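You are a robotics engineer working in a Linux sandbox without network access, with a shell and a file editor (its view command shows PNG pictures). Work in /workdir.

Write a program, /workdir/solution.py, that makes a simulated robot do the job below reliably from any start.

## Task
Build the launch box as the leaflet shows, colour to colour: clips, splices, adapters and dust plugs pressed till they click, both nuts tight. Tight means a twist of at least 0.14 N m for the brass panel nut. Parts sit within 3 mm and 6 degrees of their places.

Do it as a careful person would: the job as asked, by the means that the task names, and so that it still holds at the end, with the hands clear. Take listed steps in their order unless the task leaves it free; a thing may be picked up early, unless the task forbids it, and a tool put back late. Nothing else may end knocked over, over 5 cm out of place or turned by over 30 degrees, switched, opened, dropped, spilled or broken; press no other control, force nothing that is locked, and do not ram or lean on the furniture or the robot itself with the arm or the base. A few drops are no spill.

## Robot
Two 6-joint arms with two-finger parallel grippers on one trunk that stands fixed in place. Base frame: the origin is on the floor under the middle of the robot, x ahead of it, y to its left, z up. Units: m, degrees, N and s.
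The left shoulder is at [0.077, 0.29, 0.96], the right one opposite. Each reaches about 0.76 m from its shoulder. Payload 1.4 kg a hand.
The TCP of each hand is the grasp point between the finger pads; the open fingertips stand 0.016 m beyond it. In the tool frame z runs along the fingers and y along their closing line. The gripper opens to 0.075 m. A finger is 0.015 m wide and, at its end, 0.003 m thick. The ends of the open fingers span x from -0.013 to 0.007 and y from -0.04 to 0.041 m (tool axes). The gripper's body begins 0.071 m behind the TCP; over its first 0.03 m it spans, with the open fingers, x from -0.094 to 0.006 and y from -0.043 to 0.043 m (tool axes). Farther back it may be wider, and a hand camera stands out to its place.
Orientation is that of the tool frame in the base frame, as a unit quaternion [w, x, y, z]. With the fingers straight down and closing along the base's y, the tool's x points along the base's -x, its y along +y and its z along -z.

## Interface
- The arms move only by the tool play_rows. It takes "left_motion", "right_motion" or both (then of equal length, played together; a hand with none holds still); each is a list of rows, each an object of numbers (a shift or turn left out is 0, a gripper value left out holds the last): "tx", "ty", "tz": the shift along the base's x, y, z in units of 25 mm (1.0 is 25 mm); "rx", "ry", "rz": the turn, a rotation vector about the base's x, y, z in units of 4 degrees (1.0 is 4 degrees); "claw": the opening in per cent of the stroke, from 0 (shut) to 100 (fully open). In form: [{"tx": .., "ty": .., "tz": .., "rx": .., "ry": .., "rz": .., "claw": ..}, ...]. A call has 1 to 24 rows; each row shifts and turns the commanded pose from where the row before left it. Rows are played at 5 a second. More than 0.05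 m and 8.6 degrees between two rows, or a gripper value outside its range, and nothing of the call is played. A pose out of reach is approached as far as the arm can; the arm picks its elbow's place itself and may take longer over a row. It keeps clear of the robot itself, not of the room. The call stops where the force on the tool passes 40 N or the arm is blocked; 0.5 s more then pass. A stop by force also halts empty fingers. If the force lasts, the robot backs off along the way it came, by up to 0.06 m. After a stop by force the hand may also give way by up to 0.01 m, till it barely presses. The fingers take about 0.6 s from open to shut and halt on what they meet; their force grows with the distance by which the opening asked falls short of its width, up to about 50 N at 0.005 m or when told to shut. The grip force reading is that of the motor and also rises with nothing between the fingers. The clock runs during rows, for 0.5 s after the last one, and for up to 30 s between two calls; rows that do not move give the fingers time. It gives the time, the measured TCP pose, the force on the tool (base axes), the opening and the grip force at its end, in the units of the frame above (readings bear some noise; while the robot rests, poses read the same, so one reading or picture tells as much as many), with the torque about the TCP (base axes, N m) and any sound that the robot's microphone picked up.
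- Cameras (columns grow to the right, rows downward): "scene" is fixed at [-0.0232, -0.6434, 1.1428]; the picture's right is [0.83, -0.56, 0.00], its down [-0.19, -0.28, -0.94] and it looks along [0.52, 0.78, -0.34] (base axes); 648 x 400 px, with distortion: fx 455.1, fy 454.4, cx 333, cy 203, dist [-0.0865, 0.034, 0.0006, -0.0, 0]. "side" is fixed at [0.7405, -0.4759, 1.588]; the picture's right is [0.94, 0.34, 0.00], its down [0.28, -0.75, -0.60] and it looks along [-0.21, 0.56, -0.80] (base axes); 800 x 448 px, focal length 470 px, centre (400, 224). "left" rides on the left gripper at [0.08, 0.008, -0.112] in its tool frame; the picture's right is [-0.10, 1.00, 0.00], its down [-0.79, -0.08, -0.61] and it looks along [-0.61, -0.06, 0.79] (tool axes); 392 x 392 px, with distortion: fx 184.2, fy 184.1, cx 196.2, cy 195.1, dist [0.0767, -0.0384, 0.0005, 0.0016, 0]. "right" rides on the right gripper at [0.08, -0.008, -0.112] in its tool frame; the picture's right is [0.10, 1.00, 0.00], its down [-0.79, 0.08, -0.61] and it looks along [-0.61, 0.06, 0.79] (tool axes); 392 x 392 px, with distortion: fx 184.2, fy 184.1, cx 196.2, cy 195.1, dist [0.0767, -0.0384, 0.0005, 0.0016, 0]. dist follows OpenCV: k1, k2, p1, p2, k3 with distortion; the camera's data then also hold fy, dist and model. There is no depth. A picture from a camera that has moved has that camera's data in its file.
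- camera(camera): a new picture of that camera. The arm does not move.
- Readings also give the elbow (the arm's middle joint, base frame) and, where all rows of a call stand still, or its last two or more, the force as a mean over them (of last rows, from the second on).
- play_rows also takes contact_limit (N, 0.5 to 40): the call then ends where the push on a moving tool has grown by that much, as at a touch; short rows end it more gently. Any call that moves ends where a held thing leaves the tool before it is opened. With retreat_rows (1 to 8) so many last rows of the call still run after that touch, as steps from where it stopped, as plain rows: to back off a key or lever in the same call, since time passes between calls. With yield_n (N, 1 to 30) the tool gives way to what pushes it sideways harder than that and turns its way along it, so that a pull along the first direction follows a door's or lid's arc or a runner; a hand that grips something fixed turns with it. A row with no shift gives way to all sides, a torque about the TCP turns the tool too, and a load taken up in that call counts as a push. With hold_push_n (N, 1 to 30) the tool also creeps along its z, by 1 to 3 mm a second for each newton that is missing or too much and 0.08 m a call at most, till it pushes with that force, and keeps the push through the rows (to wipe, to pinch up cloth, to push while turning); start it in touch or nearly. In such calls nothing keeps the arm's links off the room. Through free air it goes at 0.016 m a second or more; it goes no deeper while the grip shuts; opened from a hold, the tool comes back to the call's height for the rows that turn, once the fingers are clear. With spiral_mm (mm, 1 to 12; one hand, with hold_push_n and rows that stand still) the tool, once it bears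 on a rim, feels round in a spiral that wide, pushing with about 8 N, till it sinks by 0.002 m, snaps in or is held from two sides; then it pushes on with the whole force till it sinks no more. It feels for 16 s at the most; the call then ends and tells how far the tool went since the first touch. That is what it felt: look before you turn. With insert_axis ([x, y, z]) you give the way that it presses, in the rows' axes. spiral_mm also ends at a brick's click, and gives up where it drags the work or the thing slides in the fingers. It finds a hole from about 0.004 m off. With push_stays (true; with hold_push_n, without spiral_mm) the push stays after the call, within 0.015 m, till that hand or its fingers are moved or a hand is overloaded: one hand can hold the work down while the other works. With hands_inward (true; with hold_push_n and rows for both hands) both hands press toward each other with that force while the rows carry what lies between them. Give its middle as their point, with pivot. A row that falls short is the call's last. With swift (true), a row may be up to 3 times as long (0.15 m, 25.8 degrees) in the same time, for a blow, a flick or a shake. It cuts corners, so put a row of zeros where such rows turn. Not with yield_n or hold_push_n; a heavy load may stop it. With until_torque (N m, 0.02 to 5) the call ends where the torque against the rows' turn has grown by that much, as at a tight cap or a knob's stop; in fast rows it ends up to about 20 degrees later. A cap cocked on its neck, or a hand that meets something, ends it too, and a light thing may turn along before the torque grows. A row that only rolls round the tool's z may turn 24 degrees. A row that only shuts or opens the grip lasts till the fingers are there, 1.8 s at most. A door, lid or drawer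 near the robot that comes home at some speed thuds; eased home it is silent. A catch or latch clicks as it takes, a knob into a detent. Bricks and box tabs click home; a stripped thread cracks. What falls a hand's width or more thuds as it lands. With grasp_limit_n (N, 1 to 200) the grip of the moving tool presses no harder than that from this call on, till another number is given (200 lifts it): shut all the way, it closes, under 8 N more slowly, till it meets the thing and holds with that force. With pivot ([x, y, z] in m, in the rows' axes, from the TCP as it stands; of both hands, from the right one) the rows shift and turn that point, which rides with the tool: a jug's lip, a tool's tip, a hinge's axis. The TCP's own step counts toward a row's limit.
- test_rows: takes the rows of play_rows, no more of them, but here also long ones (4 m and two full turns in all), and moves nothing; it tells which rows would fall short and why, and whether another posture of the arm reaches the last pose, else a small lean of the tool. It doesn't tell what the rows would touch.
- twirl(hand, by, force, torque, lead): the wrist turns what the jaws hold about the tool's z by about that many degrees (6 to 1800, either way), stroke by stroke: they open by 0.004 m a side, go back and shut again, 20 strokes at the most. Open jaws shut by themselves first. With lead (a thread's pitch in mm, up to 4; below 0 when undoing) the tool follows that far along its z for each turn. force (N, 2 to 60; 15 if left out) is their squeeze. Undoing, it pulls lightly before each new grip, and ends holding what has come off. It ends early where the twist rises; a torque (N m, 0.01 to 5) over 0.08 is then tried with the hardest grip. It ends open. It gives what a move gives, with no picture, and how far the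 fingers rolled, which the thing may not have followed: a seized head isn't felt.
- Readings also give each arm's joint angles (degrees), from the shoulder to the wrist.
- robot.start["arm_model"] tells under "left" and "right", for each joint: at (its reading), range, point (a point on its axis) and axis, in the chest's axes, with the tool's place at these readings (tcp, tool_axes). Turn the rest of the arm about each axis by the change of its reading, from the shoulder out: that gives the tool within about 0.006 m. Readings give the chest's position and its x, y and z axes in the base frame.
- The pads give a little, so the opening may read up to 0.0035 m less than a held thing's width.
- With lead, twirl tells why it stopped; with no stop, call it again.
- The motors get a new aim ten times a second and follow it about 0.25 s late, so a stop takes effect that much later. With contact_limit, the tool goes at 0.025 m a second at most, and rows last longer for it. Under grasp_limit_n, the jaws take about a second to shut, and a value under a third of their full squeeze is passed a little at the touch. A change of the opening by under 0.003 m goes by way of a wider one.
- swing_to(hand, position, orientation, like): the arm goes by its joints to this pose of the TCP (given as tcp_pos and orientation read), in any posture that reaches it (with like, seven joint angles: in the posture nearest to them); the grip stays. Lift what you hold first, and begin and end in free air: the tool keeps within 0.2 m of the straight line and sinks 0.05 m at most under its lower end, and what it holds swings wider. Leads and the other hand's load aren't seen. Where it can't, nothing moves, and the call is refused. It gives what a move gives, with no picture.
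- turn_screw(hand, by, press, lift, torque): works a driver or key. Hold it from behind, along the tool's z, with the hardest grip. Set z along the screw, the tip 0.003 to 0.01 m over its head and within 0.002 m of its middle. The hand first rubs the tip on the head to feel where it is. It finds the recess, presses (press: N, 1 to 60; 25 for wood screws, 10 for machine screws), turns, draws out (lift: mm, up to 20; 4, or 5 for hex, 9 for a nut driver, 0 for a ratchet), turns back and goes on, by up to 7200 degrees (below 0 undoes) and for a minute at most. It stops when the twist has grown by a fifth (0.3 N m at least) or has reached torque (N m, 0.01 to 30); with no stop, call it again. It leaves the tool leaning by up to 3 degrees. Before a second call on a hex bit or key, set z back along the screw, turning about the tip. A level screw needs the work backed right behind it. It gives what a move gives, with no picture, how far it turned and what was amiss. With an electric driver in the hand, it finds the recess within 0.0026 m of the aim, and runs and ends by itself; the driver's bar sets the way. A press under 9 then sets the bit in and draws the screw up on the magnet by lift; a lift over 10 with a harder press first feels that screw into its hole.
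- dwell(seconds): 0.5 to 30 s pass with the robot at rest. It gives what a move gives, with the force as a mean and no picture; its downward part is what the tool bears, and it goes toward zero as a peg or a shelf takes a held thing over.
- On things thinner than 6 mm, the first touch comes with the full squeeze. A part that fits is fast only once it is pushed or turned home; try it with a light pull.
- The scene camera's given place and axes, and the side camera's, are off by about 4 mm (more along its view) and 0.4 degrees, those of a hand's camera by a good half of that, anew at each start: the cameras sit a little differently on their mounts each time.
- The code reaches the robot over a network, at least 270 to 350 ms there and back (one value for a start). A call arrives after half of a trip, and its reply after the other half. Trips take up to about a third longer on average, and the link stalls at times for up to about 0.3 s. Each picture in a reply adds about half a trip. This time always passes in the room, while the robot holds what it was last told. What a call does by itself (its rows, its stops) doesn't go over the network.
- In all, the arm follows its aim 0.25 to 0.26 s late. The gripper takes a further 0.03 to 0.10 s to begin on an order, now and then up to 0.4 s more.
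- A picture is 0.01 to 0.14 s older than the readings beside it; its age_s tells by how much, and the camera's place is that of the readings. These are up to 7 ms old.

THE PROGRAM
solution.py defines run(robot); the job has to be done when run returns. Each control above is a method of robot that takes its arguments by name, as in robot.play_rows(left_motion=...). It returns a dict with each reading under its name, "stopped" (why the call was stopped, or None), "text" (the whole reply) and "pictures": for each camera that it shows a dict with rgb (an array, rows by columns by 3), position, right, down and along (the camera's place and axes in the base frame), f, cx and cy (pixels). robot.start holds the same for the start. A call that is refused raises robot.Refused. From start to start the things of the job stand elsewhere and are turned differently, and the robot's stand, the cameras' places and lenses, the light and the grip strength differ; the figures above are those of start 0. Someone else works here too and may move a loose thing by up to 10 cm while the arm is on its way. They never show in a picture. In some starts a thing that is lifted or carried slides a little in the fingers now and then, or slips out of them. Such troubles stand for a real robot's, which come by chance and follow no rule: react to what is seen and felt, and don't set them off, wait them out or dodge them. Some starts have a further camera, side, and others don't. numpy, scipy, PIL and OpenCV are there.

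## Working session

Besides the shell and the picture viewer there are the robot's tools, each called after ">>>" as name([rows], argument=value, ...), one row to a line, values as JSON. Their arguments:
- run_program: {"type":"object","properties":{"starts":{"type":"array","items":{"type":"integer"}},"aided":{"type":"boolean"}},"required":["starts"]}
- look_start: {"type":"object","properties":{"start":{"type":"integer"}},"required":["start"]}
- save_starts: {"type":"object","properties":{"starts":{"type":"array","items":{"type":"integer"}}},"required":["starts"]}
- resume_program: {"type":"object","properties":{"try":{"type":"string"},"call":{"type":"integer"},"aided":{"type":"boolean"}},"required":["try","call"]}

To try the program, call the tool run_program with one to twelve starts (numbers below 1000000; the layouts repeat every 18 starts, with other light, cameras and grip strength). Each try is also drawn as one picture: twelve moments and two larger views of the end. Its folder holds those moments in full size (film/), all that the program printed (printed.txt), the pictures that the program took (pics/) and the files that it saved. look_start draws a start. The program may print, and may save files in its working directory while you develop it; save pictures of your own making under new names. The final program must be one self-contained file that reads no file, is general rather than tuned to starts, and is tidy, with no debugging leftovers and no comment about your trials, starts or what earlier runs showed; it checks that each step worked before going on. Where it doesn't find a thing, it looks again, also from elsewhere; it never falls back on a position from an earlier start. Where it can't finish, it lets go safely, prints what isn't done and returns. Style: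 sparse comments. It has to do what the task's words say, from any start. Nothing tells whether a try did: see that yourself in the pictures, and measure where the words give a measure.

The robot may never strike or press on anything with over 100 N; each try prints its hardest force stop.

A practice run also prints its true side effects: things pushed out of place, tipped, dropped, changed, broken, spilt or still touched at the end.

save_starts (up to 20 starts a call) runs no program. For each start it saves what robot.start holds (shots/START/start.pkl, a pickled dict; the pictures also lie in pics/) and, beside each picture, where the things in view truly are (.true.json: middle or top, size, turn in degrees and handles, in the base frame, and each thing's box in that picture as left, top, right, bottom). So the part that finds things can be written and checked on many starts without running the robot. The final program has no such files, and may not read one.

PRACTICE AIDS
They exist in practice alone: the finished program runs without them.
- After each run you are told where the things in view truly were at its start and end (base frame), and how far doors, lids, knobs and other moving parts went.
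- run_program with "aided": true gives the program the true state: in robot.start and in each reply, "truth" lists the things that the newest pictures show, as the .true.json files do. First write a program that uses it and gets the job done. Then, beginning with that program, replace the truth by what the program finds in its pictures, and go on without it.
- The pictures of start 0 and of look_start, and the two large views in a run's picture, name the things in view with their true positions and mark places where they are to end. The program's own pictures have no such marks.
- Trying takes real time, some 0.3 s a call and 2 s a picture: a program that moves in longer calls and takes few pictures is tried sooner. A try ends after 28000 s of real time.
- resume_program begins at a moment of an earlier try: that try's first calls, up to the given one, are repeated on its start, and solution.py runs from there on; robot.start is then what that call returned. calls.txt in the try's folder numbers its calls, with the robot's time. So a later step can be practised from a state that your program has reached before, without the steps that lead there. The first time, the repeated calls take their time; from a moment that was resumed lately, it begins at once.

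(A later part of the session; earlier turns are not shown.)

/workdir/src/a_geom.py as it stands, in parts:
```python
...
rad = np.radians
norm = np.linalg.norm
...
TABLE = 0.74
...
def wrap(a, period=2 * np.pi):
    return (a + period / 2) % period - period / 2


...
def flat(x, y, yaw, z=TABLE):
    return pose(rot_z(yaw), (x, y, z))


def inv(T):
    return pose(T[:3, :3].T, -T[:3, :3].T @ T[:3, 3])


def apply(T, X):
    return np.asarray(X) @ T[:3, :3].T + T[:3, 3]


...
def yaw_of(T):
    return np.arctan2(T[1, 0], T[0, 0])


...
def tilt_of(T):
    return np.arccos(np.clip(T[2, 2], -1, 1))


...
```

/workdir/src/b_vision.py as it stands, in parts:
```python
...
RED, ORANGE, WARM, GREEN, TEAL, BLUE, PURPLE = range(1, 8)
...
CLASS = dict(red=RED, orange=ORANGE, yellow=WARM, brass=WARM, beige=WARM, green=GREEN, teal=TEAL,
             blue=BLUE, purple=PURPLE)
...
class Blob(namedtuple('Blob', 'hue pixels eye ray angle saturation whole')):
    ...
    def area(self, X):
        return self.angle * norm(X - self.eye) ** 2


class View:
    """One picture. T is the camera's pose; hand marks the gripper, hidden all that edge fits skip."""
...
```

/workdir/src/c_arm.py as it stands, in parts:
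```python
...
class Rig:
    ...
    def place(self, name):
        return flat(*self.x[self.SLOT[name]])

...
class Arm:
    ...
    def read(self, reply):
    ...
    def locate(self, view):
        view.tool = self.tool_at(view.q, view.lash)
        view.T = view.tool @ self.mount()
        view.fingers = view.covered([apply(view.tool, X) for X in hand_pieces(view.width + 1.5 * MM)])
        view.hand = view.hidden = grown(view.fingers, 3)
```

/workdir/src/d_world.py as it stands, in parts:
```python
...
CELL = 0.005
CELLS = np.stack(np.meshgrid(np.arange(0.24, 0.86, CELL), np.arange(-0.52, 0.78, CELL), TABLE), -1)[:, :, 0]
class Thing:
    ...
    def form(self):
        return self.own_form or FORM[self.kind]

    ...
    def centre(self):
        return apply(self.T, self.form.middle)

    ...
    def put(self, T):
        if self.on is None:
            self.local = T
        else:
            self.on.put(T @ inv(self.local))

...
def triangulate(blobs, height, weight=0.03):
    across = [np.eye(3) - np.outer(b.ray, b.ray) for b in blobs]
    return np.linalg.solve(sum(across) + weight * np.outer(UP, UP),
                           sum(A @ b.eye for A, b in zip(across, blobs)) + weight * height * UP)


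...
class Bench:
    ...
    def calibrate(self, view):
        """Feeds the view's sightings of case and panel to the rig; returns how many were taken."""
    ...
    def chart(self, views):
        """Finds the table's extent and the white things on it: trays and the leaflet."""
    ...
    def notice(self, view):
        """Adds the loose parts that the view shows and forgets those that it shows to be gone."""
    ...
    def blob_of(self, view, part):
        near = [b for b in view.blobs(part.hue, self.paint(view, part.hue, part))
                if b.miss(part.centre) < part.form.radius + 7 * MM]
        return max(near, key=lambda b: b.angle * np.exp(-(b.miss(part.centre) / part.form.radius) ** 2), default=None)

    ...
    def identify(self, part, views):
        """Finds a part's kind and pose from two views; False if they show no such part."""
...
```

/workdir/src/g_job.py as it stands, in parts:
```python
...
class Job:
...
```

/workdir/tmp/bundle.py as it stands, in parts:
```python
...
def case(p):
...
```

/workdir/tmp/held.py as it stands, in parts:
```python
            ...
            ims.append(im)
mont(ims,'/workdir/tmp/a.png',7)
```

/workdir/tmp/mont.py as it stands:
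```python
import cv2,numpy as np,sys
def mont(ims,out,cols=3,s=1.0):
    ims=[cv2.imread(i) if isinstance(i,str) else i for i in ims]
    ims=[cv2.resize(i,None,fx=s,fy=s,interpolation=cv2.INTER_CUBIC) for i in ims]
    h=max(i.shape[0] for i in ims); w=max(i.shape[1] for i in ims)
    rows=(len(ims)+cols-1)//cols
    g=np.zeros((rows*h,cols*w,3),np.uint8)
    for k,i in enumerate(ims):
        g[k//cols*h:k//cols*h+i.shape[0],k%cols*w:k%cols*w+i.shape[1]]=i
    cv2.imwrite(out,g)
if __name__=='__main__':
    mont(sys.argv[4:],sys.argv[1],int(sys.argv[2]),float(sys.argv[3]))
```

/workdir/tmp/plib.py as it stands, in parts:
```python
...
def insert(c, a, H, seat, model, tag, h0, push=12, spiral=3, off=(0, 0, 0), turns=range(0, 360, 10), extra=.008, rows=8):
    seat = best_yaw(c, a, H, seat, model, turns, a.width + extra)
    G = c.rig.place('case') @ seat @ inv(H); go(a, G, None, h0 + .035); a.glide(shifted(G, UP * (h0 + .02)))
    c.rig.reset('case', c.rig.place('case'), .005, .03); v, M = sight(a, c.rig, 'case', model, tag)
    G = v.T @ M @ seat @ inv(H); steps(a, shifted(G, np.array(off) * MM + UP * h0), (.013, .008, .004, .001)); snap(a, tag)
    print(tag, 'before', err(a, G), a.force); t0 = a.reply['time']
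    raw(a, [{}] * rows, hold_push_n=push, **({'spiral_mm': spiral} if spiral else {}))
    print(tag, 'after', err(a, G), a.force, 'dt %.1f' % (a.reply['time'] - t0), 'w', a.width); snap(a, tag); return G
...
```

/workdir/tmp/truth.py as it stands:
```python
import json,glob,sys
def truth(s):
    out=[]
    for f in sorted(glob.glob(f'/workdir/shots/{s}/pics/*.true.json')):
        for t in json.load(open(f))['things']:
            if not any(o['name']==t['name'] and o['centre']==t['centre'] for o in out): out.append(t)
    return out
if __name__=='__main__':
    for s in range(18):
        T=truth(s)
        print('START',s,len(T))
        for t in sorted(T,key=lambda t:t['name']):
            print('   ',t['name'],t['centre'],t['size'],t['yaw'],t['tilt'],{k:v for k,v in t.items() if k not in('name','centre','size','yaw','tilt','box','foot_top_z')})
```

>>> run_program(starts=[1,4,6,7,9,10,13,16], aided=true)

```text
start 1: the program ran to its end; ended at 185 s after 100 calls; force stops 0; side effects: none; picture: runs/024_start1/film.png
truly, at the start (base frame, m): launch case middle [0.562, 0.121, 0.769], turned 5.0 degrees; yellow launch spool middle [0.547, 0.462, 0.753], turned -111.0 degrees; orange launch spool middle [0.362, 0.275, 0.753], turned -56.0 degrees; port panel middle [0.527, 0.296, 0.754], turned -176.0 degrees; hub clip middle [0.428, 0.423, 0.746], turned 132.0 degrees; hub clip middle [0.41, -0.25, 0.746], turned 173.0 degrees; mechanical splice middle [0.339, -0.022, 0.743], turned -53.0 degrees; mechanical splice middle [0.369, -0.16, 0.743], turned 84.0 degrees; brass panel nut middle [0.406, 0.138, 0.749], turned 123.0 degrees; brass panel nut middle [0.668, -0.1, 0.749], turned -178.0 degrees; blue panel adapter middle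 [0.593, -0.229, 0.753], turned 48.0 degrees; blue dust plug middle [0.426, -0.163, 0.756], turned 89.0 degrees; green panel adapter middle [0.606, -0.058, 0.753], turned 171.0 degrees; green dust plug middle [0.32, -0.119, 0.75], turned 140.0 degrees; beige panel adapter middle [0.674, -0.019, 0.753], turned -133.0 degrees; beige dust plug middle [0.412, -0.292, 0.75], turned -34.0 degrees
truly, at the end (base frame, m): launch case middle [0.562, 0.121, 0.769], turned 5.0 degrees; yellow launch spool middle [0.547, 0.462, 0.753], turned -111.0 degrees; orange launch spool middle [0.362, 0.275, 0.753], turned -56.0 degrees; port panel middle [0.527, 0.296, 0.754], turned -176.0 degrees; hub clip middle [0.428, 0.423, 0.746], turned 132.0 degrees; hub clip middle [0.41, -0.25, 0.746], turned 173.0 degrees; mechanical splice middle [0.339, -0.022, 0.743], turned -53.0 degrees; mechanical splice middle [0.369, -0.16, 0.743], turned 84.0 degrees; brass panel nut middle [0.406, 0.138, 0.749], turned 123.0 degrees; brass panel nut middle [0.668, -0.1, 0.749], turned -178.0 degrees; blue panel adapter middle [0.593, -0.229, 0.753], turned 48.0 degrees; blue dust plug middle [0.426, -0.163, 0.756], turned 89.0 degrees; green panel adapter middle [0.606, -0.058, 0.753], turned 171.0 degrees; green dust plug middle [0.32, -0.119, 0.75], turned 140.0 degrees; beige panel adapter middle [0.674, -0.019, 0.753], turned -133.0 degrees; beige dust plug middle [0.412, -0.292, 0.75], turned -34.0 degrees
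survey 86.3 cpu 5.250901535000001 15 parts 3 fixtures panel True
time 184.3

start 4: the program ran to its end; ended at 195 s after 115 calls; force stops 0; side effects: none; picture: runs/024_start4/film.png
truly, at the start (base frame, m): launch case middle [0.533, 0.164, 0.769], turned 64.0 degrees; yellow launch spool middle [0.41, 0.503, 0.753], turned -47.0 degrees; orange launch spool middle [0.388, 0.345, 0.753], turned -89.0 degrees; port panel middle [0.582, 0.413, 0.754], turned -159.0 degrees; hub clip middle [0.35, 0.426, 0.746], turned 37.0 degrees; hub clip middle [0.37, -0.058, 0.746], turned 74.0 degrees; mechanical splice middle [0.363, 0.256, 0.743], turned 145.0 degrees; mechanical splice middle [0.436, -0.042, 0.743], turned -73.0 degrees; brass panel nut middle [0.394, -0.005, 0.749], turned -80.0 degrees; brass panel nut middle [0.651, -0.174, 0.749], turned -45.0 degrees; blue panel adapter middle [0.431, -0.207, 0.753], turned -176.0 degrees; blue dust plug middle [0.345, 0.002, 0.75], turned 23.0 degrees; green panel adapter middle [0.439, -0.164, 0.753], turned -172.0 degrees; green dust plug middle [0.689, -0.179, 0.75], turned -97.0 degrees; beige panel adapter middle [0.503, -0.209, 0.753], turned 62.0 degrees; beige dust plug middle [0.55, -0.063, 0.757], turned 100.0 degrees
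truly, at the end (base frame, m): launch case middle [0.533, 0.164, 0.769], turned 64.0 degrees; yellow launch spool middle [0.41, 0.503, 0.753], turned -47.0 degrees; orange launch spool middle [0.388, 0.345, 0.753], turned -89.0 degrees; port panel middle [0.582, 0.413, 0.754], turned -159.0 degrees; hub clip middle [0.35, 0.426, 0.746], turned 37.0 degrees; hub clip middle [0.37, -0.058, 0.746], turned 74.0 degrees; mechanical splice middle [0.363, 0.256, 0.743], turned 145.0 degrees; mechanical splice middle [0.436, -0.042, 0.743], turned -73.0 degrees; brass panel nut middle [0.394, -0.005, 0.749], turned -80.0 degrees; brass panel nut middle [0.651, -0.174, 0.749], turned -45.0 degrees; blue panel adapter middle [0.431, -0.207, 0.753], turned -176.0 degrees; blue dust plug middle [0.345, 0.002, 0.75], turned 23.0 degrees; green panel adapter middle [0.439, -0.164, 0.753], turned -172.0 degrees; green dust plug middle [0.689, -0.179, 0.75], turned -97.0 degrees; beige panel adapter middle [0.503, -0.209, 0.753], turned 62.0 degrees; beige dust plug middle [0.55, -0.063, 0.757], turned 100.0 degrees
survey 81.9 cpu 4.774393961 16 parts 3 fixtures panel True
time 194.5

start 6: the program ran to its end; ended at 212 s after 117 calls; force stops 0; side effects: none; picture: runs/024_start6/film.png
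truly, at the start (base frame, m): launch case middle [0.545, 0.181, 0.769], turned -86.0 degrees; yellow launch spool middle [0.436, 0.499, 0.753], turned -42.0 degrees; orange launch spool middle [0.448, 0.339, 0.753], turned -12.0 degrees; port panel middle [0.61, 0.435, 0.754], turned 67.0 degrees; hub clip middle [0.685, 0.11, 0.746], turned -69.0 degrees; hub clip middle [0.417, 0.207, 0.746], turned 55.0 degrees; mechanical splice middle [0.694, 0.185, 0.743], turned -67.0 degrees; mechanical splice middle [0.446, -0.02, 0.756], turned 1.0 degrees; brass panel nut middle [0.487, -0.242, 0.749], turned 100.0 degrees; brass panel nut middle [0.407, -0.211, 0.749], turned 87.0 degrees; blue panel adapter middle [0.696, -0.118, 0.753], turned -169.0 degrees; blue dust plug middle [0.385, -0.119, 0.75], turned 8.0 degrees; green panel adapter middle [0.377, 0.266, 0.753], turned 35.0 degrees; green dust plug middle [0.618, -0.115, 0.75], turned -58.0 degrees; beige panel adapter middle [0.464, 0.024, 0.746], turned 17.0 degrees; beige dust plug middle [0.372, 0.211, 0.75], turned 62.0 degrees
truly, at the end (base frame, m): launch case middle [0.545, 0.181, 0.769], turned -86.0 degrees; yellow launch spool middle [0.436, 0.499, 0.753], turned -42.0 degrees; orange launch spool middle [0.448, 0.339, 0.753], turned -12.0 degrees; port panel middle [0.61, 0.435, 0.754], turned 67.0 degrees; hub clip middle [0.685, 0.11, 0.746], turned -69.0 degrees; hub clip middle [0.417, 0.207, 0.746], turned 55.0 degrees; mechanical splice middle [0.694, 0.185, 0.743], turned -67.0 degrees; mechanical splice middle [0.446, -0.02, 0.756], turned 1.0 degrees; brass panel nut middle [0.407, -0.211, 0.749], turned 87.0 degrees; blue panel adapter middle [0.696, -0.118, 0.753], turned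 -169.0 degrees; blue dust plug middle [0.385, -0.119, 0.75], turned 8.0 degrees; green panel adapter middle [0.377, 0.266, 0.753], turned 35.0 degrees; green dust plug middle [0.618, -0.115, 0.75], turned -58.0 degrees; beige panel adapter middle [0.464, 0.024, 0.746], turned 17.0 degrees; beige dust plug middle [0.372, 0.211, 0.75], turned 62.0 degrees; teal panel adapter middle [0.646, -0.004, 0.753], turned -44.0 degrees
survey 89.4 cpu 6.432340322 19 parts 3 fixtures panel True
time 210.8

start 7: the program ran to its end; ended at 210 s after 121 calls; force stops 0; side effects: none; picture: runs/024_start7/film.png
truly, at the start (base frame, m): launch case middle [0.502, 0.205, 0.769], turned -89.0 degrees; yellow launch spool middle [0.43, 0.647, 0.753], turned -122.0 degrees; orange launch spool middle [0.361, 0.471, 0.753], turned -97.0 degrees; port panel middle [0.551, 0.442, 0.754], turned -5.0 degrees; hub clip middle [0.363, 0.256, 0.746], turned 40.0 degrees; hub clip middle [0.664, 0.217, 0.746], turned 31.0 degrees; mechanical splice middle [0.665, 0.222, 0.756], turned 119.0 degrees; mechanical splice middle [0.596, -0.039, 0.743], turned 151.0 degrees; brass panel nut middle [0.4, -0.072, 0.749], turned -35.0 degrees; brass panel nut middle [0.407, -0.172, 0.749], turned -106.0 degrees; blue panel adapter middle [0.369, -0.024, 0.753], turned -95.0 degrees; blue dust plug middle [0.684, 0.073, 0.75], turned 165.0 degrees; green panel adapter middle [0.368, 0.065, 0.753], turned -82.0 degrees; green dust plug middle [0.507, 0.057, 0.75], turned 160.0 degrees; beige panel adapter middle [0.613, -0.105, 0.753], turned 135.0 degrees; beige dust plug middle [0.61, 0.331, 0.75], turned -160.0 degrees
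truly, at the end (base frame, m): launch case middle [0.502, 0.205, 0.769], turned -89.0 degrees; yellow launch spool middle [0.43, 0.647, 0.753], turned -122.0 degrees; orange launch spool middle [0.361, 0.471, 0.753], turned -97.0 degrees; port panel middle [0.551, 0.442, 0.754], turned -5.0 degrees; hub clip middle [0.363, 0.256, 0.746], turned 40.0 degrees; hub clip middle [0.664, 0.217, 0.746], turned 31.0 degrees; mechanical splice middle [0.665, 0.222, 0.756], turned 119.0 degrees; mechanical splice middle [0.596, -0.039, 0.743], turned 151.0 degrees; brass panel nut middle [0.4, -0.072, 0.749], turned -35.0 degrees; brass panel nut middle [0.407, -0.172, 0.749], turned -106.0 degrees; blue panel adapter middle [0.369, -0.024, 0.753], turned -95.0 degrees; blue dust plug middle [0.684, 0.073, 0.75], turned 165.0 degrees; green panel adapter middle [0.368, 0.065, 0.753], turned -82.0 degrees; green dust plug middle [0.507, 0.057, 0.75], turned 160.0 degrees; beige panel adapter middle [0.613, -0.105, 0.753], turned 135.0 degrees; beige dust plug middle [0.61, 0.331, 0.75], turned -160.0 degrees
survey 79.8 cpu 6.18688245 21 parts 3 fixtures panel True
time 209.5

start 9: the program ran to its end; ended at 177 s after 108 calls; force stops 0; side effects: none; picture: runs/024_start9/film.png
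truly, at the start (base frame, m): launch case middle [0.552, 0.169, 0.769], turned -91.0 degrees; yellow launch spool middle [0.514, 0.467, 0.753], turned -14.0 degrees; orange launch spool middle [0.414, 0.471, 0.753], turned -16.0 degrees; port panel middle [0.742, 0.482, 0.754], turned -91.0 degrees; hub clip middle [0.639, 0.336, 0.746], turned 86.0 degrees; hub clip middle [0.701, 0.243, 0.746], turned 23.0 degrees; mechanical splice middle [0.697, 0.271, 0.743], turned -36.0 degrees; mechanical splice middle [0.451, 0.23, 0.743], turned -103.0 degrees; brass panel nut middle [0.415, -0.066, 0.749], turned -17.0 degrees; brass panel nut middle [0.468, 0.005, 0.749], turned -102.0 degrees; blue panel adapter middle [0.398, -0.017, 0.753], turned 25.0 degrees; blue dust plug middle [0.658, 0.128, 0.75], turned -91.0 degrees; green panel adapter middle [0.397, -0.18, 0.753], turned -52.0 degrees; green dust plug middle [0.731, -0.085, 0.75], turned -109.0 degrees; beige panel adapter middle [0.671, -0.117, 0.753], turned -170.0 degrees; beige dust plug middle [0.727, 0.005, 0.75], turned 53.0 degrees
truly, at the end (base frame, m): launch case middle [0.552, 0.169, 0.769], turned -91.0 degrees; yellow launch spool middle [0.514, 0.467, 0.753], turned -14.0 degrees; orange launch spool middle [0.414, 0.471, 0.753], turned -16.0 degrees; port panel middle [0.742, 0.482, 0.754], turned -91.0 degrees; hub clip middle [0.639, 0.336, 0.746], turned 86.0 degrees; hub clip middle [0.701, 0.243, 0.746], turned 23.0 degrees; mechanical splice middle [0.697, 0.271, 0.743], turned -36.0 degrees; mechanical splice middle [0.451, 0.23, 0.743], turned -103.0 degrees; brass panel nut middle [0.415, -0.066, 0.749], turned -17.0 degrees; brass panel nut middle [0.468, 0.005, 0.749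], turned -102.0 degrees; blue panel adapter middle [0.398, -0.017, 0.753], turned 25.0 degrees; blue dust plug middle [0.658, 0.128, 0.75], turned -91.0 degrees; green panel adapter middle [0.397, -0.18, 0.753], turned -52.0 degrees; green dust plug middle [0.731, -0.085, 0.75], turned -109.0 degrees; beige panel adapter middle [0.671, -0.117, 0.753], turned -170.0 degrees; beige dust plug middle [0.727, 0.005, 0.75], turned 53.0 degrees
survey 84.1 cpu 5.4762775569999995 18 parts 3 fixtures panel True
time 176.4

start 10: the program ran to its end; ended at 203 s after 119 calls; force stops 0; side effects: none; picture: runs/024_start10/film.png
truly, at the start (base frame, m): launch case middle [0.493, 0.204, 0.769], turned 91.0 degrees; yellow launch spool middle [0.43, 0.589, 0.753], turned 175.0 degrees; orange launch spool middle [0.374, 0.364, 0.753], turned -128.0 degrees; port panel middle [0.558, 0.411, 0.754], turned -3.0 degrees; hub clip middle [0.305, 0.307, 0.746], turned -1.0 degrees; hub clip middle [0.376, 0.221, 0.746], turned -62.0 degrees; mechanical splice middle [0.434, -0.064, 0.743], turned 128.0 degrees; mechanical splice middle [0.603, 0.212, 0.743], turned 140.0 degrees; brass panel nut middle [0.331, 0.059, 0.749], turned 21.0 degrees; brass panel nut middle [0.358, 0.274, 0.749], turned 28.0 degrees; blue panel adapter middle [0.628, -0.012, 0.753], turned 164.0 degrees; blue dust plug middle [0.501, -0.018, 0.757], turned -85.0 degrees; green panel adapter middle [0.528, -0.21, 0.753], turned -180.0 degrees; green dust plug middle [0.53, -0.139, 0.75], turned -104.0 degrees; beige panel adapter middle [0.597, 0.067, 0.753], turned -168.0 degrees; beige dust plug middle [0.459, -0.149, 0.75], turned -142.0 degrees
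truly, at the end (base frame, m): launch case middle [0.493, 0.204, 0.769], turned 91.0 degrees; yellow launch spool middle [0.43, 0.589, 0.753], turned 175.0 degrees; orange launch spool middle [0.374, 0.364, 0.753], turned -128.0 degrees; port panel middle [0.558, 0.411, 0.754], turned -3.0 degrees; hub clip middle [0.305, 0.307, 0.746], turned -1.0 degrees; hub clip middle [0.376, 0.221, 0.746], turned -62.0 degrees; mechanical splice middle [0.434, -0.064, 0.743], turned 128.0 degrees; mechanical splice middle [0.603, 0.212, 0.743], turned 140.0 degrees; brass panel nut middle [0.331, 0.059, 0.749], turned 21.0 degrees; brass panel nut middle [0.358, 0.274, 0.749], turned 28.0 degrees; blue panel adapter middle [0.628, -0.012, 0.753], turned 164.0 degrees; blue dust plug middle [0.501, -0.018, 0.757], turned -85.0 degrees; green panel adapter middle [0.528, -0.21, 0.753], turned -180.0 degrees; green dust plug middle [0.53, -0.139, 0.75], turned -104.0 degrees; beige panel adapter middle [0.597, 0.067, 0.753], turned -168.0 degrees; beige dust plug middle [0.459, -0.149, 0.75], turned -142.0 degrees
survey 82.4 cpu 5.138609303 18 parts 3 fixtures panel True
time 202.4

start 13: the program ran to its end; ended at 152 s after 94 calls; force stops 0; side effects: none; picture: runs/024_start13/film.png
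truly, at the start (base frame, m): launch case middle [0.571, 0.042, 0.769], turned 69.0 degrees; yellow launch spool middle [0.411, 0.316, 0.753], turned 31.0 degrees; orange launch spool middle [0.355, 0.145, 0.753], turned -29.0 degrees; port panel middle [0.616, 0.367, 0.754], turned 119.0 degrees; hub clip middle [0.434, -0.064, 0.746], turned -174.0 degrees; hub clip middle [0.339, 0.247, 0.746], turned 76.0 degrees; mechanical splice middle [0.533, -0.112, 0.743], turned 48.0 degrees; mechanical splice middle [0.642, -0.18, 0.743], turned -44.0 degrees; brass panel nut middle [0.335, -0.173, 0.749], turned 19.0 degrees; brass panel nut middle [0.433, -0.121, 0.749], turned -175.0 degrees; blue panel adapter middle [0.515, -0.157, 0.759], turned 92.0 degrees; blue dust plug middle [0.47, -0.361, 0.75], turned 147.0 degrees; green panel adapter middle [0.375, -0.344, 0.753], turned -73.0 degrees; green dust plug middle [0.347, -0.21, 0.75], turned -105.0 degrees; beige panel adapter middle [0.645, -0.244, 0.753], turned -149.0 degrees; beige dust plug middle [0.381, -0.172, 0.75], turned 114.0 degrees
truly, at the end (base frame, m): launch case middle [0.571, 0.042, 0.769], turned 69.0 degrees; yellow launch spool middle [0.411, 0.316, 0.753], turned 31.0 degrees; orange launch spool middle [0.355, 0.145, 0.753], turned -29.0 degrees; port panel middle [0.616, 0.367, 0.754], turned 119.0 degrees; hub clip middle [0.434, -0.064, 0.746], turned -174.0 degrees; hub clip middle [0.339, 0.247, 0.746], turned 76.0 degrees; mechanical splice middle [0.533, -0.112, 0.743], turned 48.0 degrees; mechanical splice middle [0.642, -0.18, 0.743], turned -44.0 degrees; brass panel nut middle [0.335, -0.173, 0.749], turned 19.0 degrees; brass panel nut middle [0.433, -0.121, 0.749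], turned -175.0 degrees; blue panel adapter middle [0.515, -0.157, 0.759], turned 92.0 degrees; blue dust plug middle [0.47, -0.361, 0.75], turned 147.0 degrees; green panel adapter middle [0.375, -0.344, 0.753], turned -73.0 degrees; green dust plug middle [0.347, -0.21, 0.75], turned -105.0 degrees; beige panel adapter middle [0.645, -0.244, 0.753], turned -149.0 degrees; beige dust plug middle [0.381, -0.172, 0.75], turned 114.0 degrees
survey 80.1 cpu 4.542024014 14 parts 3 fixtures panel True
time 151.5

start 16: the program ran to its end; ended at 178 s after 108 calls; force stops 0; side effects: none; picture: runs/024_start16/film.png
truly, at the start (base frame, m): launch case middle [0.631, 0.035, 0.769], turned -78.0 degrees; yellow launch spool middle [0.436, 0.131, 0.753], turned 2.0 degrees; orange launch spool middle [0.419, 0.431, 0.753], turned -77.0 degrees; port panel middle [0.615, 0.263, 0.754], turned -171.0 degrees; hub clip middle [0.381, 0.228, 0.746], turned -62.0 degrees; hub clip middle [0.464, 0.066, 0.746], turned -34.0 degrees; mechanical splice middle [0.511, 0.125, 0.743], turned 129.0 degrees; mechanical splice middle [0.635, -0.173, 0.743], turned 109.0 degrees; brass panel nut middle [0.73, -0.178, 0.749], turned 74.0 degrees; brass panel nut middle [0.487, -0.025, 0.749], turned -9.0 degrees; blue panel adapter middle [0.432, -0.078, 0.753], turned 59.0 degrees; blue dust plug middle [0.58, -0.323, 0.75], turned 77.0 degrees; green panel adapter middle [0.414, -0.146, 0.753], turned 40.0 degrees; green dust plug middle [0.414, 0.071, 0.75], turned 79.0 degrees; beige panel adapter middle [0.547, -0.346, 0.753], turned 67.0 degrees; beige dust plug middle [0.374, -0.223, 0.75], turned -96.0 degrees
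truly, at the end (base frame, m): launch case middle [0.631, 0.035, 0.769], turned -78.0 degrees; yellow launch spool middle [0.436, 0.131, 0.753], turned 2.0 degrees; orange launch spool middle [0.419, 0.431, 0.753], turned -77.0 degrees; port panel middle [0.615, 0.263, 0.754], turned -171.0 degrees; hub clip middle [0.381, 0.228, 0.746], turned -62.0 degrees; hub clip middle [0.464, 0.066, 0.746], turned -34.0 degrees; mechanical splice middle [0.511, 0.125, 0.743], turned 129.0 degrees; mechanical splice middle [0.635, -0.173, 0.743], turned 109.0 degrees; brass panel nut middle [0.73, -0.178, 0.749], turned 74.0 degrees; brass panel nut middle [0.487, -0.025, 0.749], turned -9.0 degrees; blue panel adapter middle [0.432, -0.078, 0.753], turned 59.0 degrees; blue dust plug middle [0.58, -0.323, 0.75], turned 77.0 degrees; green panel adapter middle [0.414, -0.146, 0.753], turned 40.0 degrees; green dust plug middle [0.414, 0.071, 0.75], turned 79.0 degrees; beige panel adapter middle [0.547, -0.346, 0.753], turned 67.0 degrees; beige dust plug middle [0.374, -0.223, 0.75], turned -96.0 degrees
survey 83.5 cpu 5.120075401 19 parts 3 fixtures panel True
time 177.2
```

```bash
cd /workdir; cat > tmp/replay.py <<'P'
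import sys, pickle, importlib.util, numpy as np, cv2
sys.path.insert(0,'/workdir/tmp')
from truth import truth
import glob
src='\n\n\n'.join(open(f).read() for f in sorted(glob.glob('/workdir/src/[a-h]_*.py')))
open('/tmp/S_replay.py','w').write(src)
spec = importlib.util.spec_from_file_location('S', '/tmp/S_replay.py'); S = importlib.util.module_from_spec(spec); sys.modules['S'] = S; spec.loader.exec_module(S)
from S import *
np.set_printoptions(precision=2, suppress=True, linewidth=200)
class R: pass
def load(run):
    L=pickle.load(open(f'/workdir/runs/{run}/log.pkl','rb')); st=pickle.load(open(f'/workdir/runs/{run}/state.pkl','rb'))
    r=R(); r.start=st['start']; job=Job(r); return job,L,st
def mkview(job,l):
    v=View(l['pic']); v.arm=getattr(job,l['h']); v.q,v.lash,v.width=l['q'],l['lash'],l['width']; v.arm.locate(v); return v
def all_truth(L,s=None):
    out=[]
    for l in L:
        for t in l.get('truth') or []:
            if not any(o['name']==t['name'] and norm(np.array(o['centre'])-t['centre'])<.01 for o in out): out.append(t)
    return out
def thue(t):
    w=t['name'].split(); return CLASS.get(w[0]) or {'hub':RED,'mechanical':PURPLE}.get(w[0])
P
cat > tmp/t20.py <<'P'
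from replay import *
from mont import mont
ims=[]
for s in map(int,sys.argv[1:]):
    job,L,st=load(f'024_start{s}'); b=job.bench; V=[]; tk=[]
    for l in L[:st['n']]:
        v=mkview(job,l); V.append(v); tk.append(b.calibrate(v))
    for v in V: v.arm.locate(v)
    for f in b.frames: f.put(job.rig.place(f.kind))
    b.chart(V)
    for v in V: b.notice(v)
    T=all_truth(L); print('START',s,'views',len(V),''.join(map(str,tk)),'truth',len(T))
    for f,n in((b.case,'launch case'),(b.panel,'port panel')):
        t=next(t for t in T if t['name']==n); print('  ',n,(f.T[:2,3]-t['centre'][:2])*1e3, '%.1f'%np.degrees(wrap(yaw_of(f.T)-rad(t['yaw']))),end='')
    print(); used=set(); e=[]
    for t in T:
        if thue(t) is None: continue
        c=[p for p in b.parts if p.hue==thue(t) and norm(p.centre-t['centre'])<.02]
        if not c: print('   MISSED',t['name'],t['centre']); continue
        p=min(c,key=lambda p:norm(p.centre-t['centre'])); used.add(id(p)); e.append((p.centre-t['centre'])*1e3)
        if p.kind!=t['name'].split()[-1] or len(p.blobs)<2: print('   kind',p.kind,'for',t['name'],t['centre'],len(p.blobs),'area %.0f'%(1e6*np.median([x.area(p.centre) for x in p.blobs])))
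    print('   err mean',np.mean(e,0),'max',abs(np.array(e)).max(0))
    for p in b.parts:
        if id(p) not in used: print('   EXTRA',p.hue,p.kind,p.centre.round(3),len(p.blobs),'area %.0f'%(1e6*np.median([x.area(p.centre) for x in p.blobs])))
    seen,grey,white=b.maps; im=np.uint8(np.dstack([seen>0,grey/np.maximum(seen,1),white/np.maximum(seen,1)])*[90,150,255]); im=cv2.resize(im,None,fx=2,fy=2,interpolation=cv2.INTER_NEAREST)
    px=lambda X:np.int32((np.array(X)[...,:2]-CELLS[0,0,:2])/CELL*2+1)
    for t in b.things: cv2.polylines(im,[cv2.convexHull(px(t.hull))],True,(255,255,255) if t.kind not in('tray','leaflet') else (0,255,255),1)
    for X in b.off_table: cv2.circle(im,tuple(map(int,px(X))),1,(255,0,255),-1)
    cv2.putText(im,str(s),(3,14),0,.5,(255,255,255),1); ims.append(im)
mont(ims,'/workdir/tmp/a.png',8)
P
export OMP_NUM_THREADS=1 OPENBLAS_NUM_THREADS=1; cd tmp; python3 t20.py 1 4 6 7 9 10 13 16
```

```text
START 1 views 25 2000012222112000221222221 truth 16
   launch case [  7.93 -10.59] -1.9   port panel [11.81 -9.58] -1.6
   MISSED yellow launch spool [0.547, 0.462, 0.753]
   MISSED hub clip [0.41, -0.25, 0.746]
   kind splice for mechanical splice [0.369, -0.16, 0.743] 1 area 288
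   kind plug for blue dust plug [0.426, -0.163, 0.756] 1 area 121
   kind plug for beige dust plug [0.412, -0.292, 0.75] 1 area 160
   err mean [ 3.42 -8.68  0.7 ] max [14.48 13.6   8.32]
   EXTRA 5 plug [ 0.48 -0.    0.75] 11 area 197
   EXTRA 3 spool [0.56 0.45 0.76] 2 area 2084
   EXTRA 5 adapter [ 0.46 -0.33  0.75] 1 area 346
START 4 views 24 221121211111000221222221 truth 16
   launch case [  6.49 -16.  ] -2.1   port panel [ 14.43 -17.4 ] -1.7
   MISSED yellow launch spool [0.41, 0.503, 0.753]
   MISSED blue panel adapter [0.431, -0.207, 0.753]
   MISSED green dust plug [0.689, -0.179, 0.75]
   err mean [  1.21 -13.39   0.65] max [14.07 18.89  9.43]
   EXTRA 5 plug [0.38 0.15 0.75] 8 area 183
   EXTRA 3 spool [0.42 0.49 0.76] 2 area 2871
   EXTRA 5 adapter [ 0.38 -0.19  0.75] 3 area 387
   EXTRA 2 spool [ 0.34 -0.45  0.75] 1 area 200
   EXTRA 4 plug [ 0.68 -0.2   0.75] 3 area 266
START 6 views 25 0011121121222000111211111 truth 16
   launch case [-1.4  -6.32] -0.9   port panel [ 2.49 -6.16] -0.3
   kind nut for brass panel nut [0.487, -0.242, 0.749] 1 area 455
   MISSED brass panel nut [0.407, -0.211, 0.749]
   err mean [-3.07 -5.19  0.48] max [11.92  8.15  8.89]
   EXTRA 5 adapter [ 0.64 -0.01  0.75] 11 area 429
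   EXTRA 3 plug [0.76 0.12 0.77] 11 area 130
   EXTRA 3 plug [0.76 0.09 0.78] 10 area 117
   EXTRA 5 plug [0.64 0.07 0.75] 9 area 191
   EXTRA 5 plug [0.76 0.11 0.77] 8 area 79
   EXTRA 3 plug [ 0.34 -0.02  0.75] 1 area 182
START 7 views 25 0000122212111000221222222 truth 16
   launch case [-1.44 -5.62] -0.2   port panel [ 1.59 -3.23] -0.4
   kind plug for blue panel adapter [0.369, -0.024, 0.753] 5 area 281
   err mean [-2.75 -5.52  0.81] max [5.23 7.82 9.55]
   EXTRA 5 plug [0.44 0.06 0.75] 8 area 195
   EXTRA 2 spool [ 0.37 -0.39  0.75] 1 area 291
   EXTRA 2 spool [ 0.53 -0.39  0.75] 1 area 161
   EXTRA 3 plug [ 0.63 -0.4   0.73] 2 area 235
   EXTRA 3 plug [ 0.32 -0.39  0.75] 1 area 205
   EXTRA 3 plug [ 0.41 -0.39  0.75] 1 area 184
   EXTRA 5 adapter [ 0.5  -0.17  0.75] 1 area 333
START 9 views 24 111221111111000021112111 truth 16
   launch case [3.03 6.54] 0.2   port panel [-0.    8.45] 0.9
   err mean [2.46 6.37 1.77] max [ 6.55 11.46  9.12]
   EXTRA 5 plug [0.4  0.27 0.75] 10 area 188
   EXTRA 3 plug [ 0.38 -0.43  0.75] 1 area 176
   EXTRA 5 adapter [ 0.55 -0.22  0.75] 3 area 423
   EXTRA 2 spool [ 0.62 -0.43  0.75] 1 area 139
START 10 views 25 2000022221111000121211111 truth 16
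   launch case [-5.91 -4.83] -0.7   port panel [-2.48 -5.56] -0.8
   kind adapter for brass panel nut [0.331, 0.059, 0.749] 8 area 499
   kind adapter for green panel adapter [0.528, -0.21, 0.753] 1 area 340
   err mean [-7.75 -3.3   0.36] max [11.73 11.65 10.17]
   EXTRA 5 adapter [ 0.56 -0.12  0.75] 7 area 463
   EXTRA 5 plug [ 0.38 -0.09  0.75] 5 area 174
   EXTRA 3 nut [ 0.33 -0.39  0.75] 1 area 284
   EXTRA 3 plug [ 0.43 -0.39  0.75] 1 area 105
START 13 views 23 11122112211100001211221 truth 16
   launch case [-10.44  -3.93] -0.8   port panel [-6.84 -3.56] -0.8
   kind adapter for brass panel nut [0.335, -0.173, 0.749] 2 area 446
   kind adapter for brass panel nut [0.433, -0.121, 0.749] 4 area 478
   kind plug for blue panel adapter [0.515, -0.157, 0.759] 4 area 269
   kind plug for blue dust plug [0.47, -0.361, 0.75] 1 area 155
   kind plug for green panel adapter [0.375, -0.344, 0.753] 1 area 291
   MISSED green dust plug [0.347, -0.21, 0.75]
   err mean [-12.94  -2.38   1.03] max [17.04  6.29  9.44]
   EXTRA 3 plug [0.43 0.61 0.75] 1 area 286
START 16 views 25 0120002221111001101212211 truth 16
   launch case [-4.16 -4.13] -0.4   port panel [-2.13 -3.67] -0.1
   kind spool for orange launch spool [0.419, 0.431, 0.753] 1 area 2763
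   kind plug for green panel adapter [0.414, -0.146, 0.753] 2 area 294
   MISSED beige dust plug [0.374, -0.223, 0.75]
   err mean [-5.03 -2.79  0.12] max [9.43 5.55 5.08]
   EXTRA 5 adapter [0.38 0.07 0.75] 5 area 347
   EXTRA 3 plug [0.77 0.05 0.77] 6 area 155
   EXTRA 3 plug [0.77 0.02 0.78] 9 area 109
   EXTRA 4 plug [0.77 0.07 0.77] 6 area 86
   EXTRA 5 plug [0.77 0.04 0.77] 6 area 74
   EXTRA 5 plug [ 0.65 -0.26  0.75] 2 area 262
```

View /workdir/tmp/a.png

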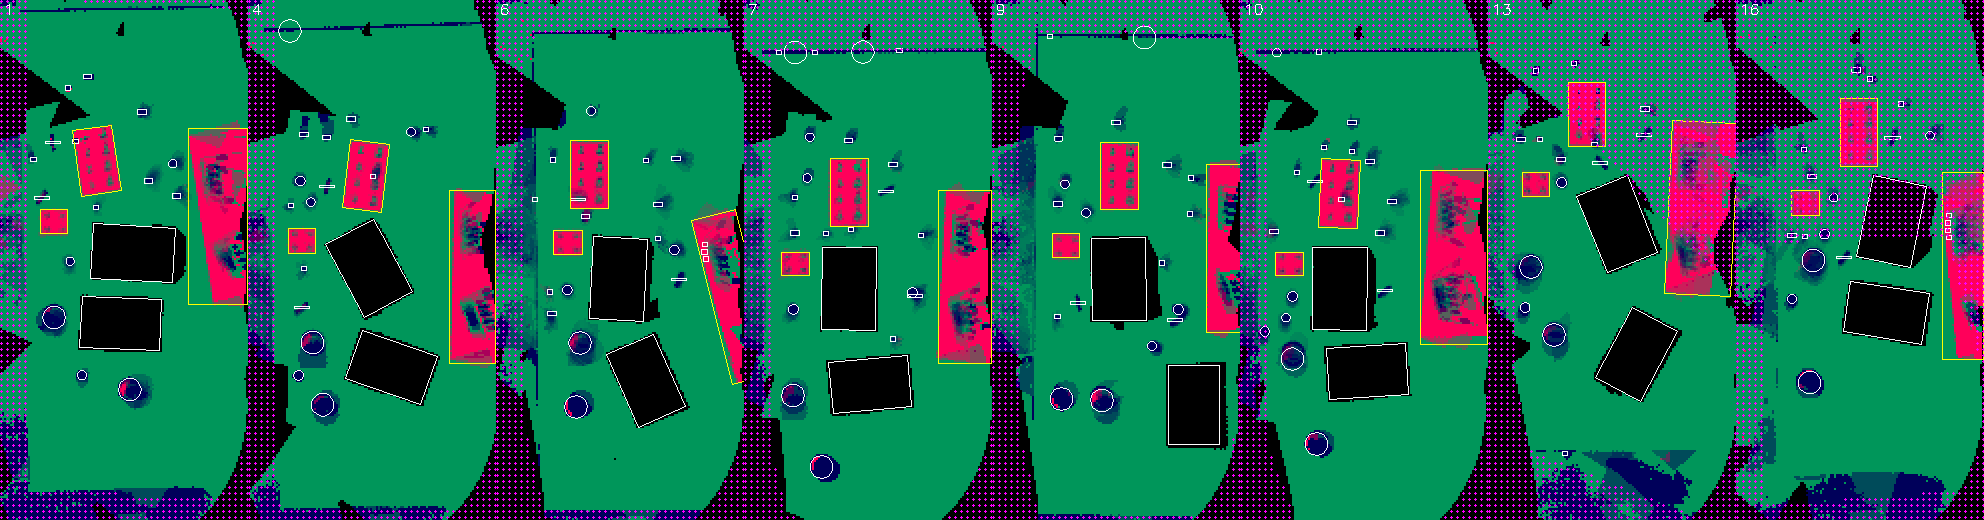

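```bash
cd /workdir; cat > tmp/t21.py <<'P'
from replay import *
import time
out={}
for s in map(int,sys.argv[1:]):
    job,L,st=load(f'024_start{s}'); b=job.bench; V=[]
    for l in L[:st['n']]:
        v=mkview(job,l); V.append(v); b.calibrate(v)
    for v in V: v.arm.locate(v)
    for f in b.frames: f.put(job.rig.place(f.kind))
    b.chart(V)
    for v in V: b.notice(v)
    T=all_truth(L); t=next(t for t in T if t['name']=='launch case'); G=flat(*t['centre'][:2],rad(t['yaw']))@inv(b.case.T)
    print('START',s)
    for hue,c,i,j in st['pairs']:
        near=[t for t in T if thue(t)==hue and norm(apply(G,c)-t['centre'])<.03]; t=min(near,key=lambda t:norm(apply(G,c)-t['centre'])) if near else None
        name=t['name'] if t else f'?{hue}'
        if i is None or j is None: print('   NOVIEW',name,c,i,j); continue
        p=min([p for p in b.parts if p.hue==hue],key=lambda p:norm(p.centre-c)); t0=time.process_time(); vs=[mkview(job,L[i]),mkview(job,L[j])]
        bl=[b.blob_of(v,p) for v in vs]; ok=b.identify(p,vs)
        if not ok: print('   FAIL',name,c,[x is None for x in bl]); continue
        f=sorted(b.fits,key=lambda f:f[0]); W=G@p.T; line=''
        if t:
            dy=np.degrees(wrap(yaw_of(W)-rad(t['yaw']),np.pi)) if not p.form.lathed else 0
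            e=(apply(G,p.centre)-t['centre'])*1e3; bad=p.kind!=name.split()[-1] or abs(np.degrees(tilt_of(W))-t['tilt'])>10 or abs(dy)>5 or abs(e[2])>2
            line='%s e %s dyaw %.0f true tilt %d'%('BAD' if bad else '',e.round(1),dy,t['tilt'])
        rz=(triangulate(bl,.75,.003)[2]-p.centre[2])*1e3
        if 'BAD' in line or not t or f[1][0]/f[0][0]<1.5 or '-v' in sys.argv or t['tilt']>3 or t['centre'][2]-TABLE-p.form.middle[2]>.002: print('   %-20s %s %-7s tilt %.0f cost %.3f next %.1fx(%s,%.0f) sat %.2f'%(name,L[i]['h'][0],p.kind,np.degrees(tilt_of(p.T)),p.cost,f[1][0]/f[0][0],f[1][1],np.degrees(tilt_of(f[1][2])),np.mean([x.saturation for x in bl])),line,(i,j))
        out.setdefault(name.split()[0]+' '+p.kind,[]).append((p.cost,np.mean([x.saturation for x in bl]),np.mean([x.area(p.centre) for x in bl])*1e6,time.process_time()-t0,rz,dy if t else 0,*(e if t else [0,0,0])))
for k,v in sorted(out.items()):
    v=np.array(v); print('%-20s'%k,len(v),'cost %.3f %.3f'%(np.median(v[:,0]),v[:,0].max()),'sat',v[:,1].min().round(2),v[:,1].max().round(2),'area %.0f %.0f'%(v[:,2].min(),v[:,2].max()),'cpu %.1f'%v[:,3].mean(),'rz %.1f'%v[:,4].mean(),'yaw sd %.1f'%v[:,5].std(),'e sd',v[:,6:].std(0))
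P
export OMP_NUM_THREADS=1 OPENBLAS_NUM_THREADS=1; cd tmp; python3 t21.py 1 4 6 7 9 10 13 16
```

```text
START 1
   NOVIEW beige panel adapter [ 0.68 -0.03  0.75] 33 None
   mechanical splice    l splice  tilt 0 cost 0.015 next 1.4x(splice,180) sat 0.29  e [ 0.4 -2.6  0.2] dyaw 1 true tilt 0 (34, 35)
   ?5                   l plug    tilt 0 cost 0.022 next 3.6x(plug,103) sat 0.53  (36, 37)
   hub clip             l clip    tilt 0 cost 0.004 next 1.3x(clip,180) sat 1.12  e [-4.  -1.1 -0.1] dyaw 0 true tilt 0 (42, 43)
   yellow launch spool  l spool   tilt 5 cost 0.070 next 5.1x(spool,90) sat 0.94 BAD e [-6.1  4.  10.6] dyaw 0 true tilt 0 (44, 45)
START 4
   ?5                   r adapter tilt 0 cost 0.018 next 6.5x(adapter,90) sat 0.63  (30, 31)
   beige dust plug      r adapter tilt 0 cost 0.641 next 1.1x(plug,0) sat 0.32 BAD e [ 1.1 -1.1 -4.2] dyaw 37 true tilt 43 (34, 35)
   hub clip             l clip    tilt 0 cost 0.006 next 1.3x(clip,180) sat 1.12  e [ 1.9 -1.  -0.1] dyaw 0 true tilt 0 (36, 37)
   ?5                   l plug    tilt 0 cost 0.007 next 7.9x(adapter,0) sat 0.61  (44, 45)
   mechanical splice    l splice  tilt 0 cost 0.010 next 1.7x(splice,180) sat 0.28 BAD e [-0.5 -0.6  3.9] dyaw 0 true tilt 0 (46, 47)
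   hub clip             l clip    tilt 0 cost 0.008 next 1.4x(clip,180) sat 0.99 BAD e [-2.3 -1.4  3.8] dyaw 0 true tilt 0 (50, 51)
START 6
   mechanical splice    l splice  tilt 0 cost 0.473 next 1.2x(splice,90) sat 0.29  e [ 1.6  1.  -0.8] dyaw 0 true tilt 0 (31, 32)
   ?5                   r adapter tilt 0 cost 0.033 next 3.4x(adapter,90) sat 0.82  (33, 34)
   beige panel adapter  l adapter tilt 90 cost 0.043 next 3.2x(adapter,68) sat 0.29  e [ 2.1  0.6 -0.4] dyaw 1 true tilt 89 (35, 36)
   NOVIEW ?5 [0.64 0.07 0.75] 37 None
   NOVIEW ?3 [0.76 0.09 0.78] None None
   hub clip             l clip    tilt 0 cost 0.008 next 1.2x(clip,180) sat 1.24  e [ 2.1  1.1 -0.1] dyaw 0 true tilt 0 (38, 39)
   NOVIEW ?5 [0.76 0.11 0.77] 40 None
   NOVIEW ?3 [0.76 0.13 0.77] 41 None
   mechanical splice    l splice  tilt 0 cost 0.038 next 1.4x(splice,90) sat 0.36  e [-1.7  3.6  0.2] dyaw 0 true tilt 0 (42, 43)
START 7
   ?3                   r nut     tilt 0 cost 1.358 next 1.2x(nut,90) sat 0.53  (25, 26)
   ?5                   l plug    tilt 0 cost 0.008 next 6.8x(adapter,0) sat 0.59  (41, 42)
   NOVIEW blue dust plug [0.68 0.07 0.75] 43 None
   hub clip             l clip    tilt 0 cost 0.025 next 1.2x(clip,180) sat 1.23  e [-0.6 -0.7 -0.1] dyaw 0 true tilt 0 (44, 45)
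   mechanical splice    l splice  tilt 0 cost 0.018 next 1.5x(splice,90) sat 0.37  e [-0.5  0.3 -0.8] dyaw -0 true tilt 0 (46, 47)
   hub clip             l clip    tilt 0 cost 0.008 next 1.3x(clip,180) sat 1.04  e [ 0.3 -0.8 -0.1] dyaw 0 true tilt 0 (48, 49)
START 9
   ?5                   r adapter tilt 0 cost 0.013 next 4.5x(plug,103) sat 0.63  (24, 25)
   NOVIEW green dust plug [ 0.74 -0.08  0.75] 30 None
   NOVIEW beige dust plug [0.73 0.01 0.75] None None
   NOVIEW blue dust plug [0.66 0.14 0.75] 37 None
   hub clip             l clip    tilt 0 cost 0.008 next 1.3x(clip,180) sat 1.20  e [-3.2  1.3 -0.1] dyaw 0 true tilt 0 (40, 41)
   ?5                   l plug    tilt 0 cost 0.009 next 8.6x(plug,103) sat 0.62  (42, 43)
   mechanical splice    l splice  tilt 0 cost 0.026 next 1.4x(splice,180) sat 0.35  e [-3.9  1.   0.2] dyaw -0 true tilt 0 (44, 45)
   hub clip             l clip    tilt 0 cost 0.005 next 1.2x(clip,180) sat 1.25  e [-2.6  0.2 -0.1] dyaw 0 true tilt 0 (46, 47)
START 10
   ?5                   r adapter tilt 0 cost 0.007 next 14.1x(adapter,68) sat 0.78  (29, 30)
   ?5                   l plug    tilt 0 cost 0.007 next 6.9x(plug,103) sat 0.59  (31, 32)
   mechanical splice    r splice  tilt 0 cost 0.088 next 1.0x(splice,90) sat 0.38 BAD e [-1.8  2.4  0.2] dyaw -0 true tilt 90 (33, 34)
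   blue dust plug       r plug    tilt 0 cost 0.437 next 1.1x(adapter,0) sat 0.67 BAD e [-2.3  2.3 -6.9] dyaw 11 true tilt 6 (35, 36)
   hub clip             l clip    tilt 0 cost 0.004 next 1.3x(clip,180) sat 1.05  e [-0.4  1.3 -0.1] dyaw 0 true tilt 0 (45, 46)
   hub clip             l clip    tilt 0 cost 0.004 next 1.3x(clip,180) sat 1.13  e [-0.2  1.3 -0.1] dyaw 0 true tilt 0 (49, 50)
START 13
   mechanical splice    r splice  tilt 0 cost 0.019 next 1.3x(splice,180) sat 0.37  e [ 2.6 -0.7  0.2] dyaw -0 true tilt 0 (25, 26)
   blue panel adapter   r adapter tilt 0 cost 0.101 next 1.7x(plug,103) sat 0.86  e [ 0.6  0.  -0. ] dyaw 2 true tilt 0 (31, 32)
   mechanical splice    r splice  tilt 0 cost 0.011 next 1.5x(splice,180) sat 0.28  e [-0.   0.5  0.2] dyaw 0 true tilt 0 (35, 36)
   hub clip             l clip    tilt 0 cost 0.010 next 1.4x(clip,180) sat 0.87  e [ 1.2  0.3 -0.1] dyaw 0 true tilt 0 (37, 38)
   hub clip             l clip    tilt 0 cost 0.005 next 1.3x(clip,180) sat 1.09  e [ 0.2  0.2 -0.1] dyaw 0 true tilt 0 (41, 42)
START 16
   ?5                   r plug    tilt 0 cost 0.014 next 8.7x(plug,103) sat 0.77  (29, 30)
   NOVIEW brass panel nut [ 0.72 -0.18  0.75] 31 None
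   mechanical splice    r splice  tilt 0 cost 0.015 next 1.5x(splice,180) sat 0.36  e [ 1.  -0.1  0.2] dyaw 0 true tilt 0 (32, 33)
   NOVIEW ?3 [0.77 0.02 0.78] None None
   NOVIEW ?5 [0.77 0.03 0.77] None None
   NOVIEW ?3 [0.77 0.05 0.77] None None
   hub clip             l clip    tilt 0 cost 0.008 next 1.3x(clip,180) sat 1.09  e [-1.3 -0.4 -0.1] dyaw 0 true tilt 0 (40, 41)
   ?5                   l adapter tilt 0 cost 0.013 next 9.0x(adapter,68) sat 0.65  (42, 43)
   NOVIEW ?4 [0.77 0.07 0.77] None None
   hub clip             l clip    tilt 0 cost 0.005 next 1.3x(clip,180) sat 1.11  e [-0.2  0.2 -0.1] dyaw 0 true tilt 0 (50, 51)
?3 nut               1 cost 1.358 1.358 sat 0.53 0.53 area 42 42 cpu 0.8 rz -10.1 yaw sd 0.0 e sd [0. 0. 0.]
?5 adapter           5 cost 0.013 0.033 sat 0.63 0.82 area 305 479 cpu 0.5 rz 0.5 yaw sd 0.0 e sd [0. 0. 0.]
?5 plug              6 cost 0.009 0.022 sat 0.53 0.77 area 167 264 cpu 0.5 rz -0.1 yaw sd 0.0 e sd [0. 0. 0.]
beige adapter        8 cost 0.012 0.641 sat 0.29 0.33 area 260 492 cpu 0.7 rz -0.6 yaw sd 12.1 e sd [1.4  0.76 1.32]
beige plug           4 cost 0.016 0.022 sat 0.25 0.29 area 161 195 cpu 0.7 rz -0.8 yaw sd 0.7 e sd [1.13 1.12 0.  ]
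blue adapter         7 cost 0.016 0.101 sat 0.82 1.14 area 263 450 cpu 0.5 rz -0.9 yaw sd 1.1 e sd [1.22 1.57 0.06]
blue plug            4 cost 0.012 0.437 sat 0.67 0.83 area 135 165 cpu 0.5 rz -1.6 yaw sd 4.5 e sd [1.35 0.92 3.03]
brass nut            13 cost 0.003 0.014 sat 0.55 0.71 area 459 488 cpu 0.7 rz 2.5 yaw sd 0.0 e sd [1.09 1.16 0.  ]
green adapter        6 cost 0.012 0.014 sat 0.67 0.96 area 316 473 cpu 0.5 rz -0.8 yaw sd 0.4 e sd [0.95 0.95 0.  ]
green plug           6 cost 0.017 0.038 sat 0.63 0.89 area 171 245 cpu 0.5 rz -0.3 yaw sd 1.5 e sd [1.39 1.51 0.  ]
hub clip             15 cost 0.006 0.025 sat 0.85 1.25 area 361 575 cpu 0.2 rz -1.5 yaw sd 0.0 e sd [1.74 0.88 1.  ]
mechanical splice    15 cost 0.015 0.473 sat 0.28 0.42 area 233 353 cpu 0.3 rz -1.6 yaw sd 0.4 e sd [1.6  1.54 1.  ]
orange spool         7 cost 0.011 0.019 sat 0.68 1.01 area 2459 2877 cpu 0.3 rz 3.7 yaw sd 0.0 e sd [1.5  1.43 0.  ]
yellow spool         8 cost 0.011 0.070 sat 0.71 0.94 area 2536 3050 cpu 0.4 rz -0.2 yaw sd 0.0 e sd [2.11 1.5  3.49]
```

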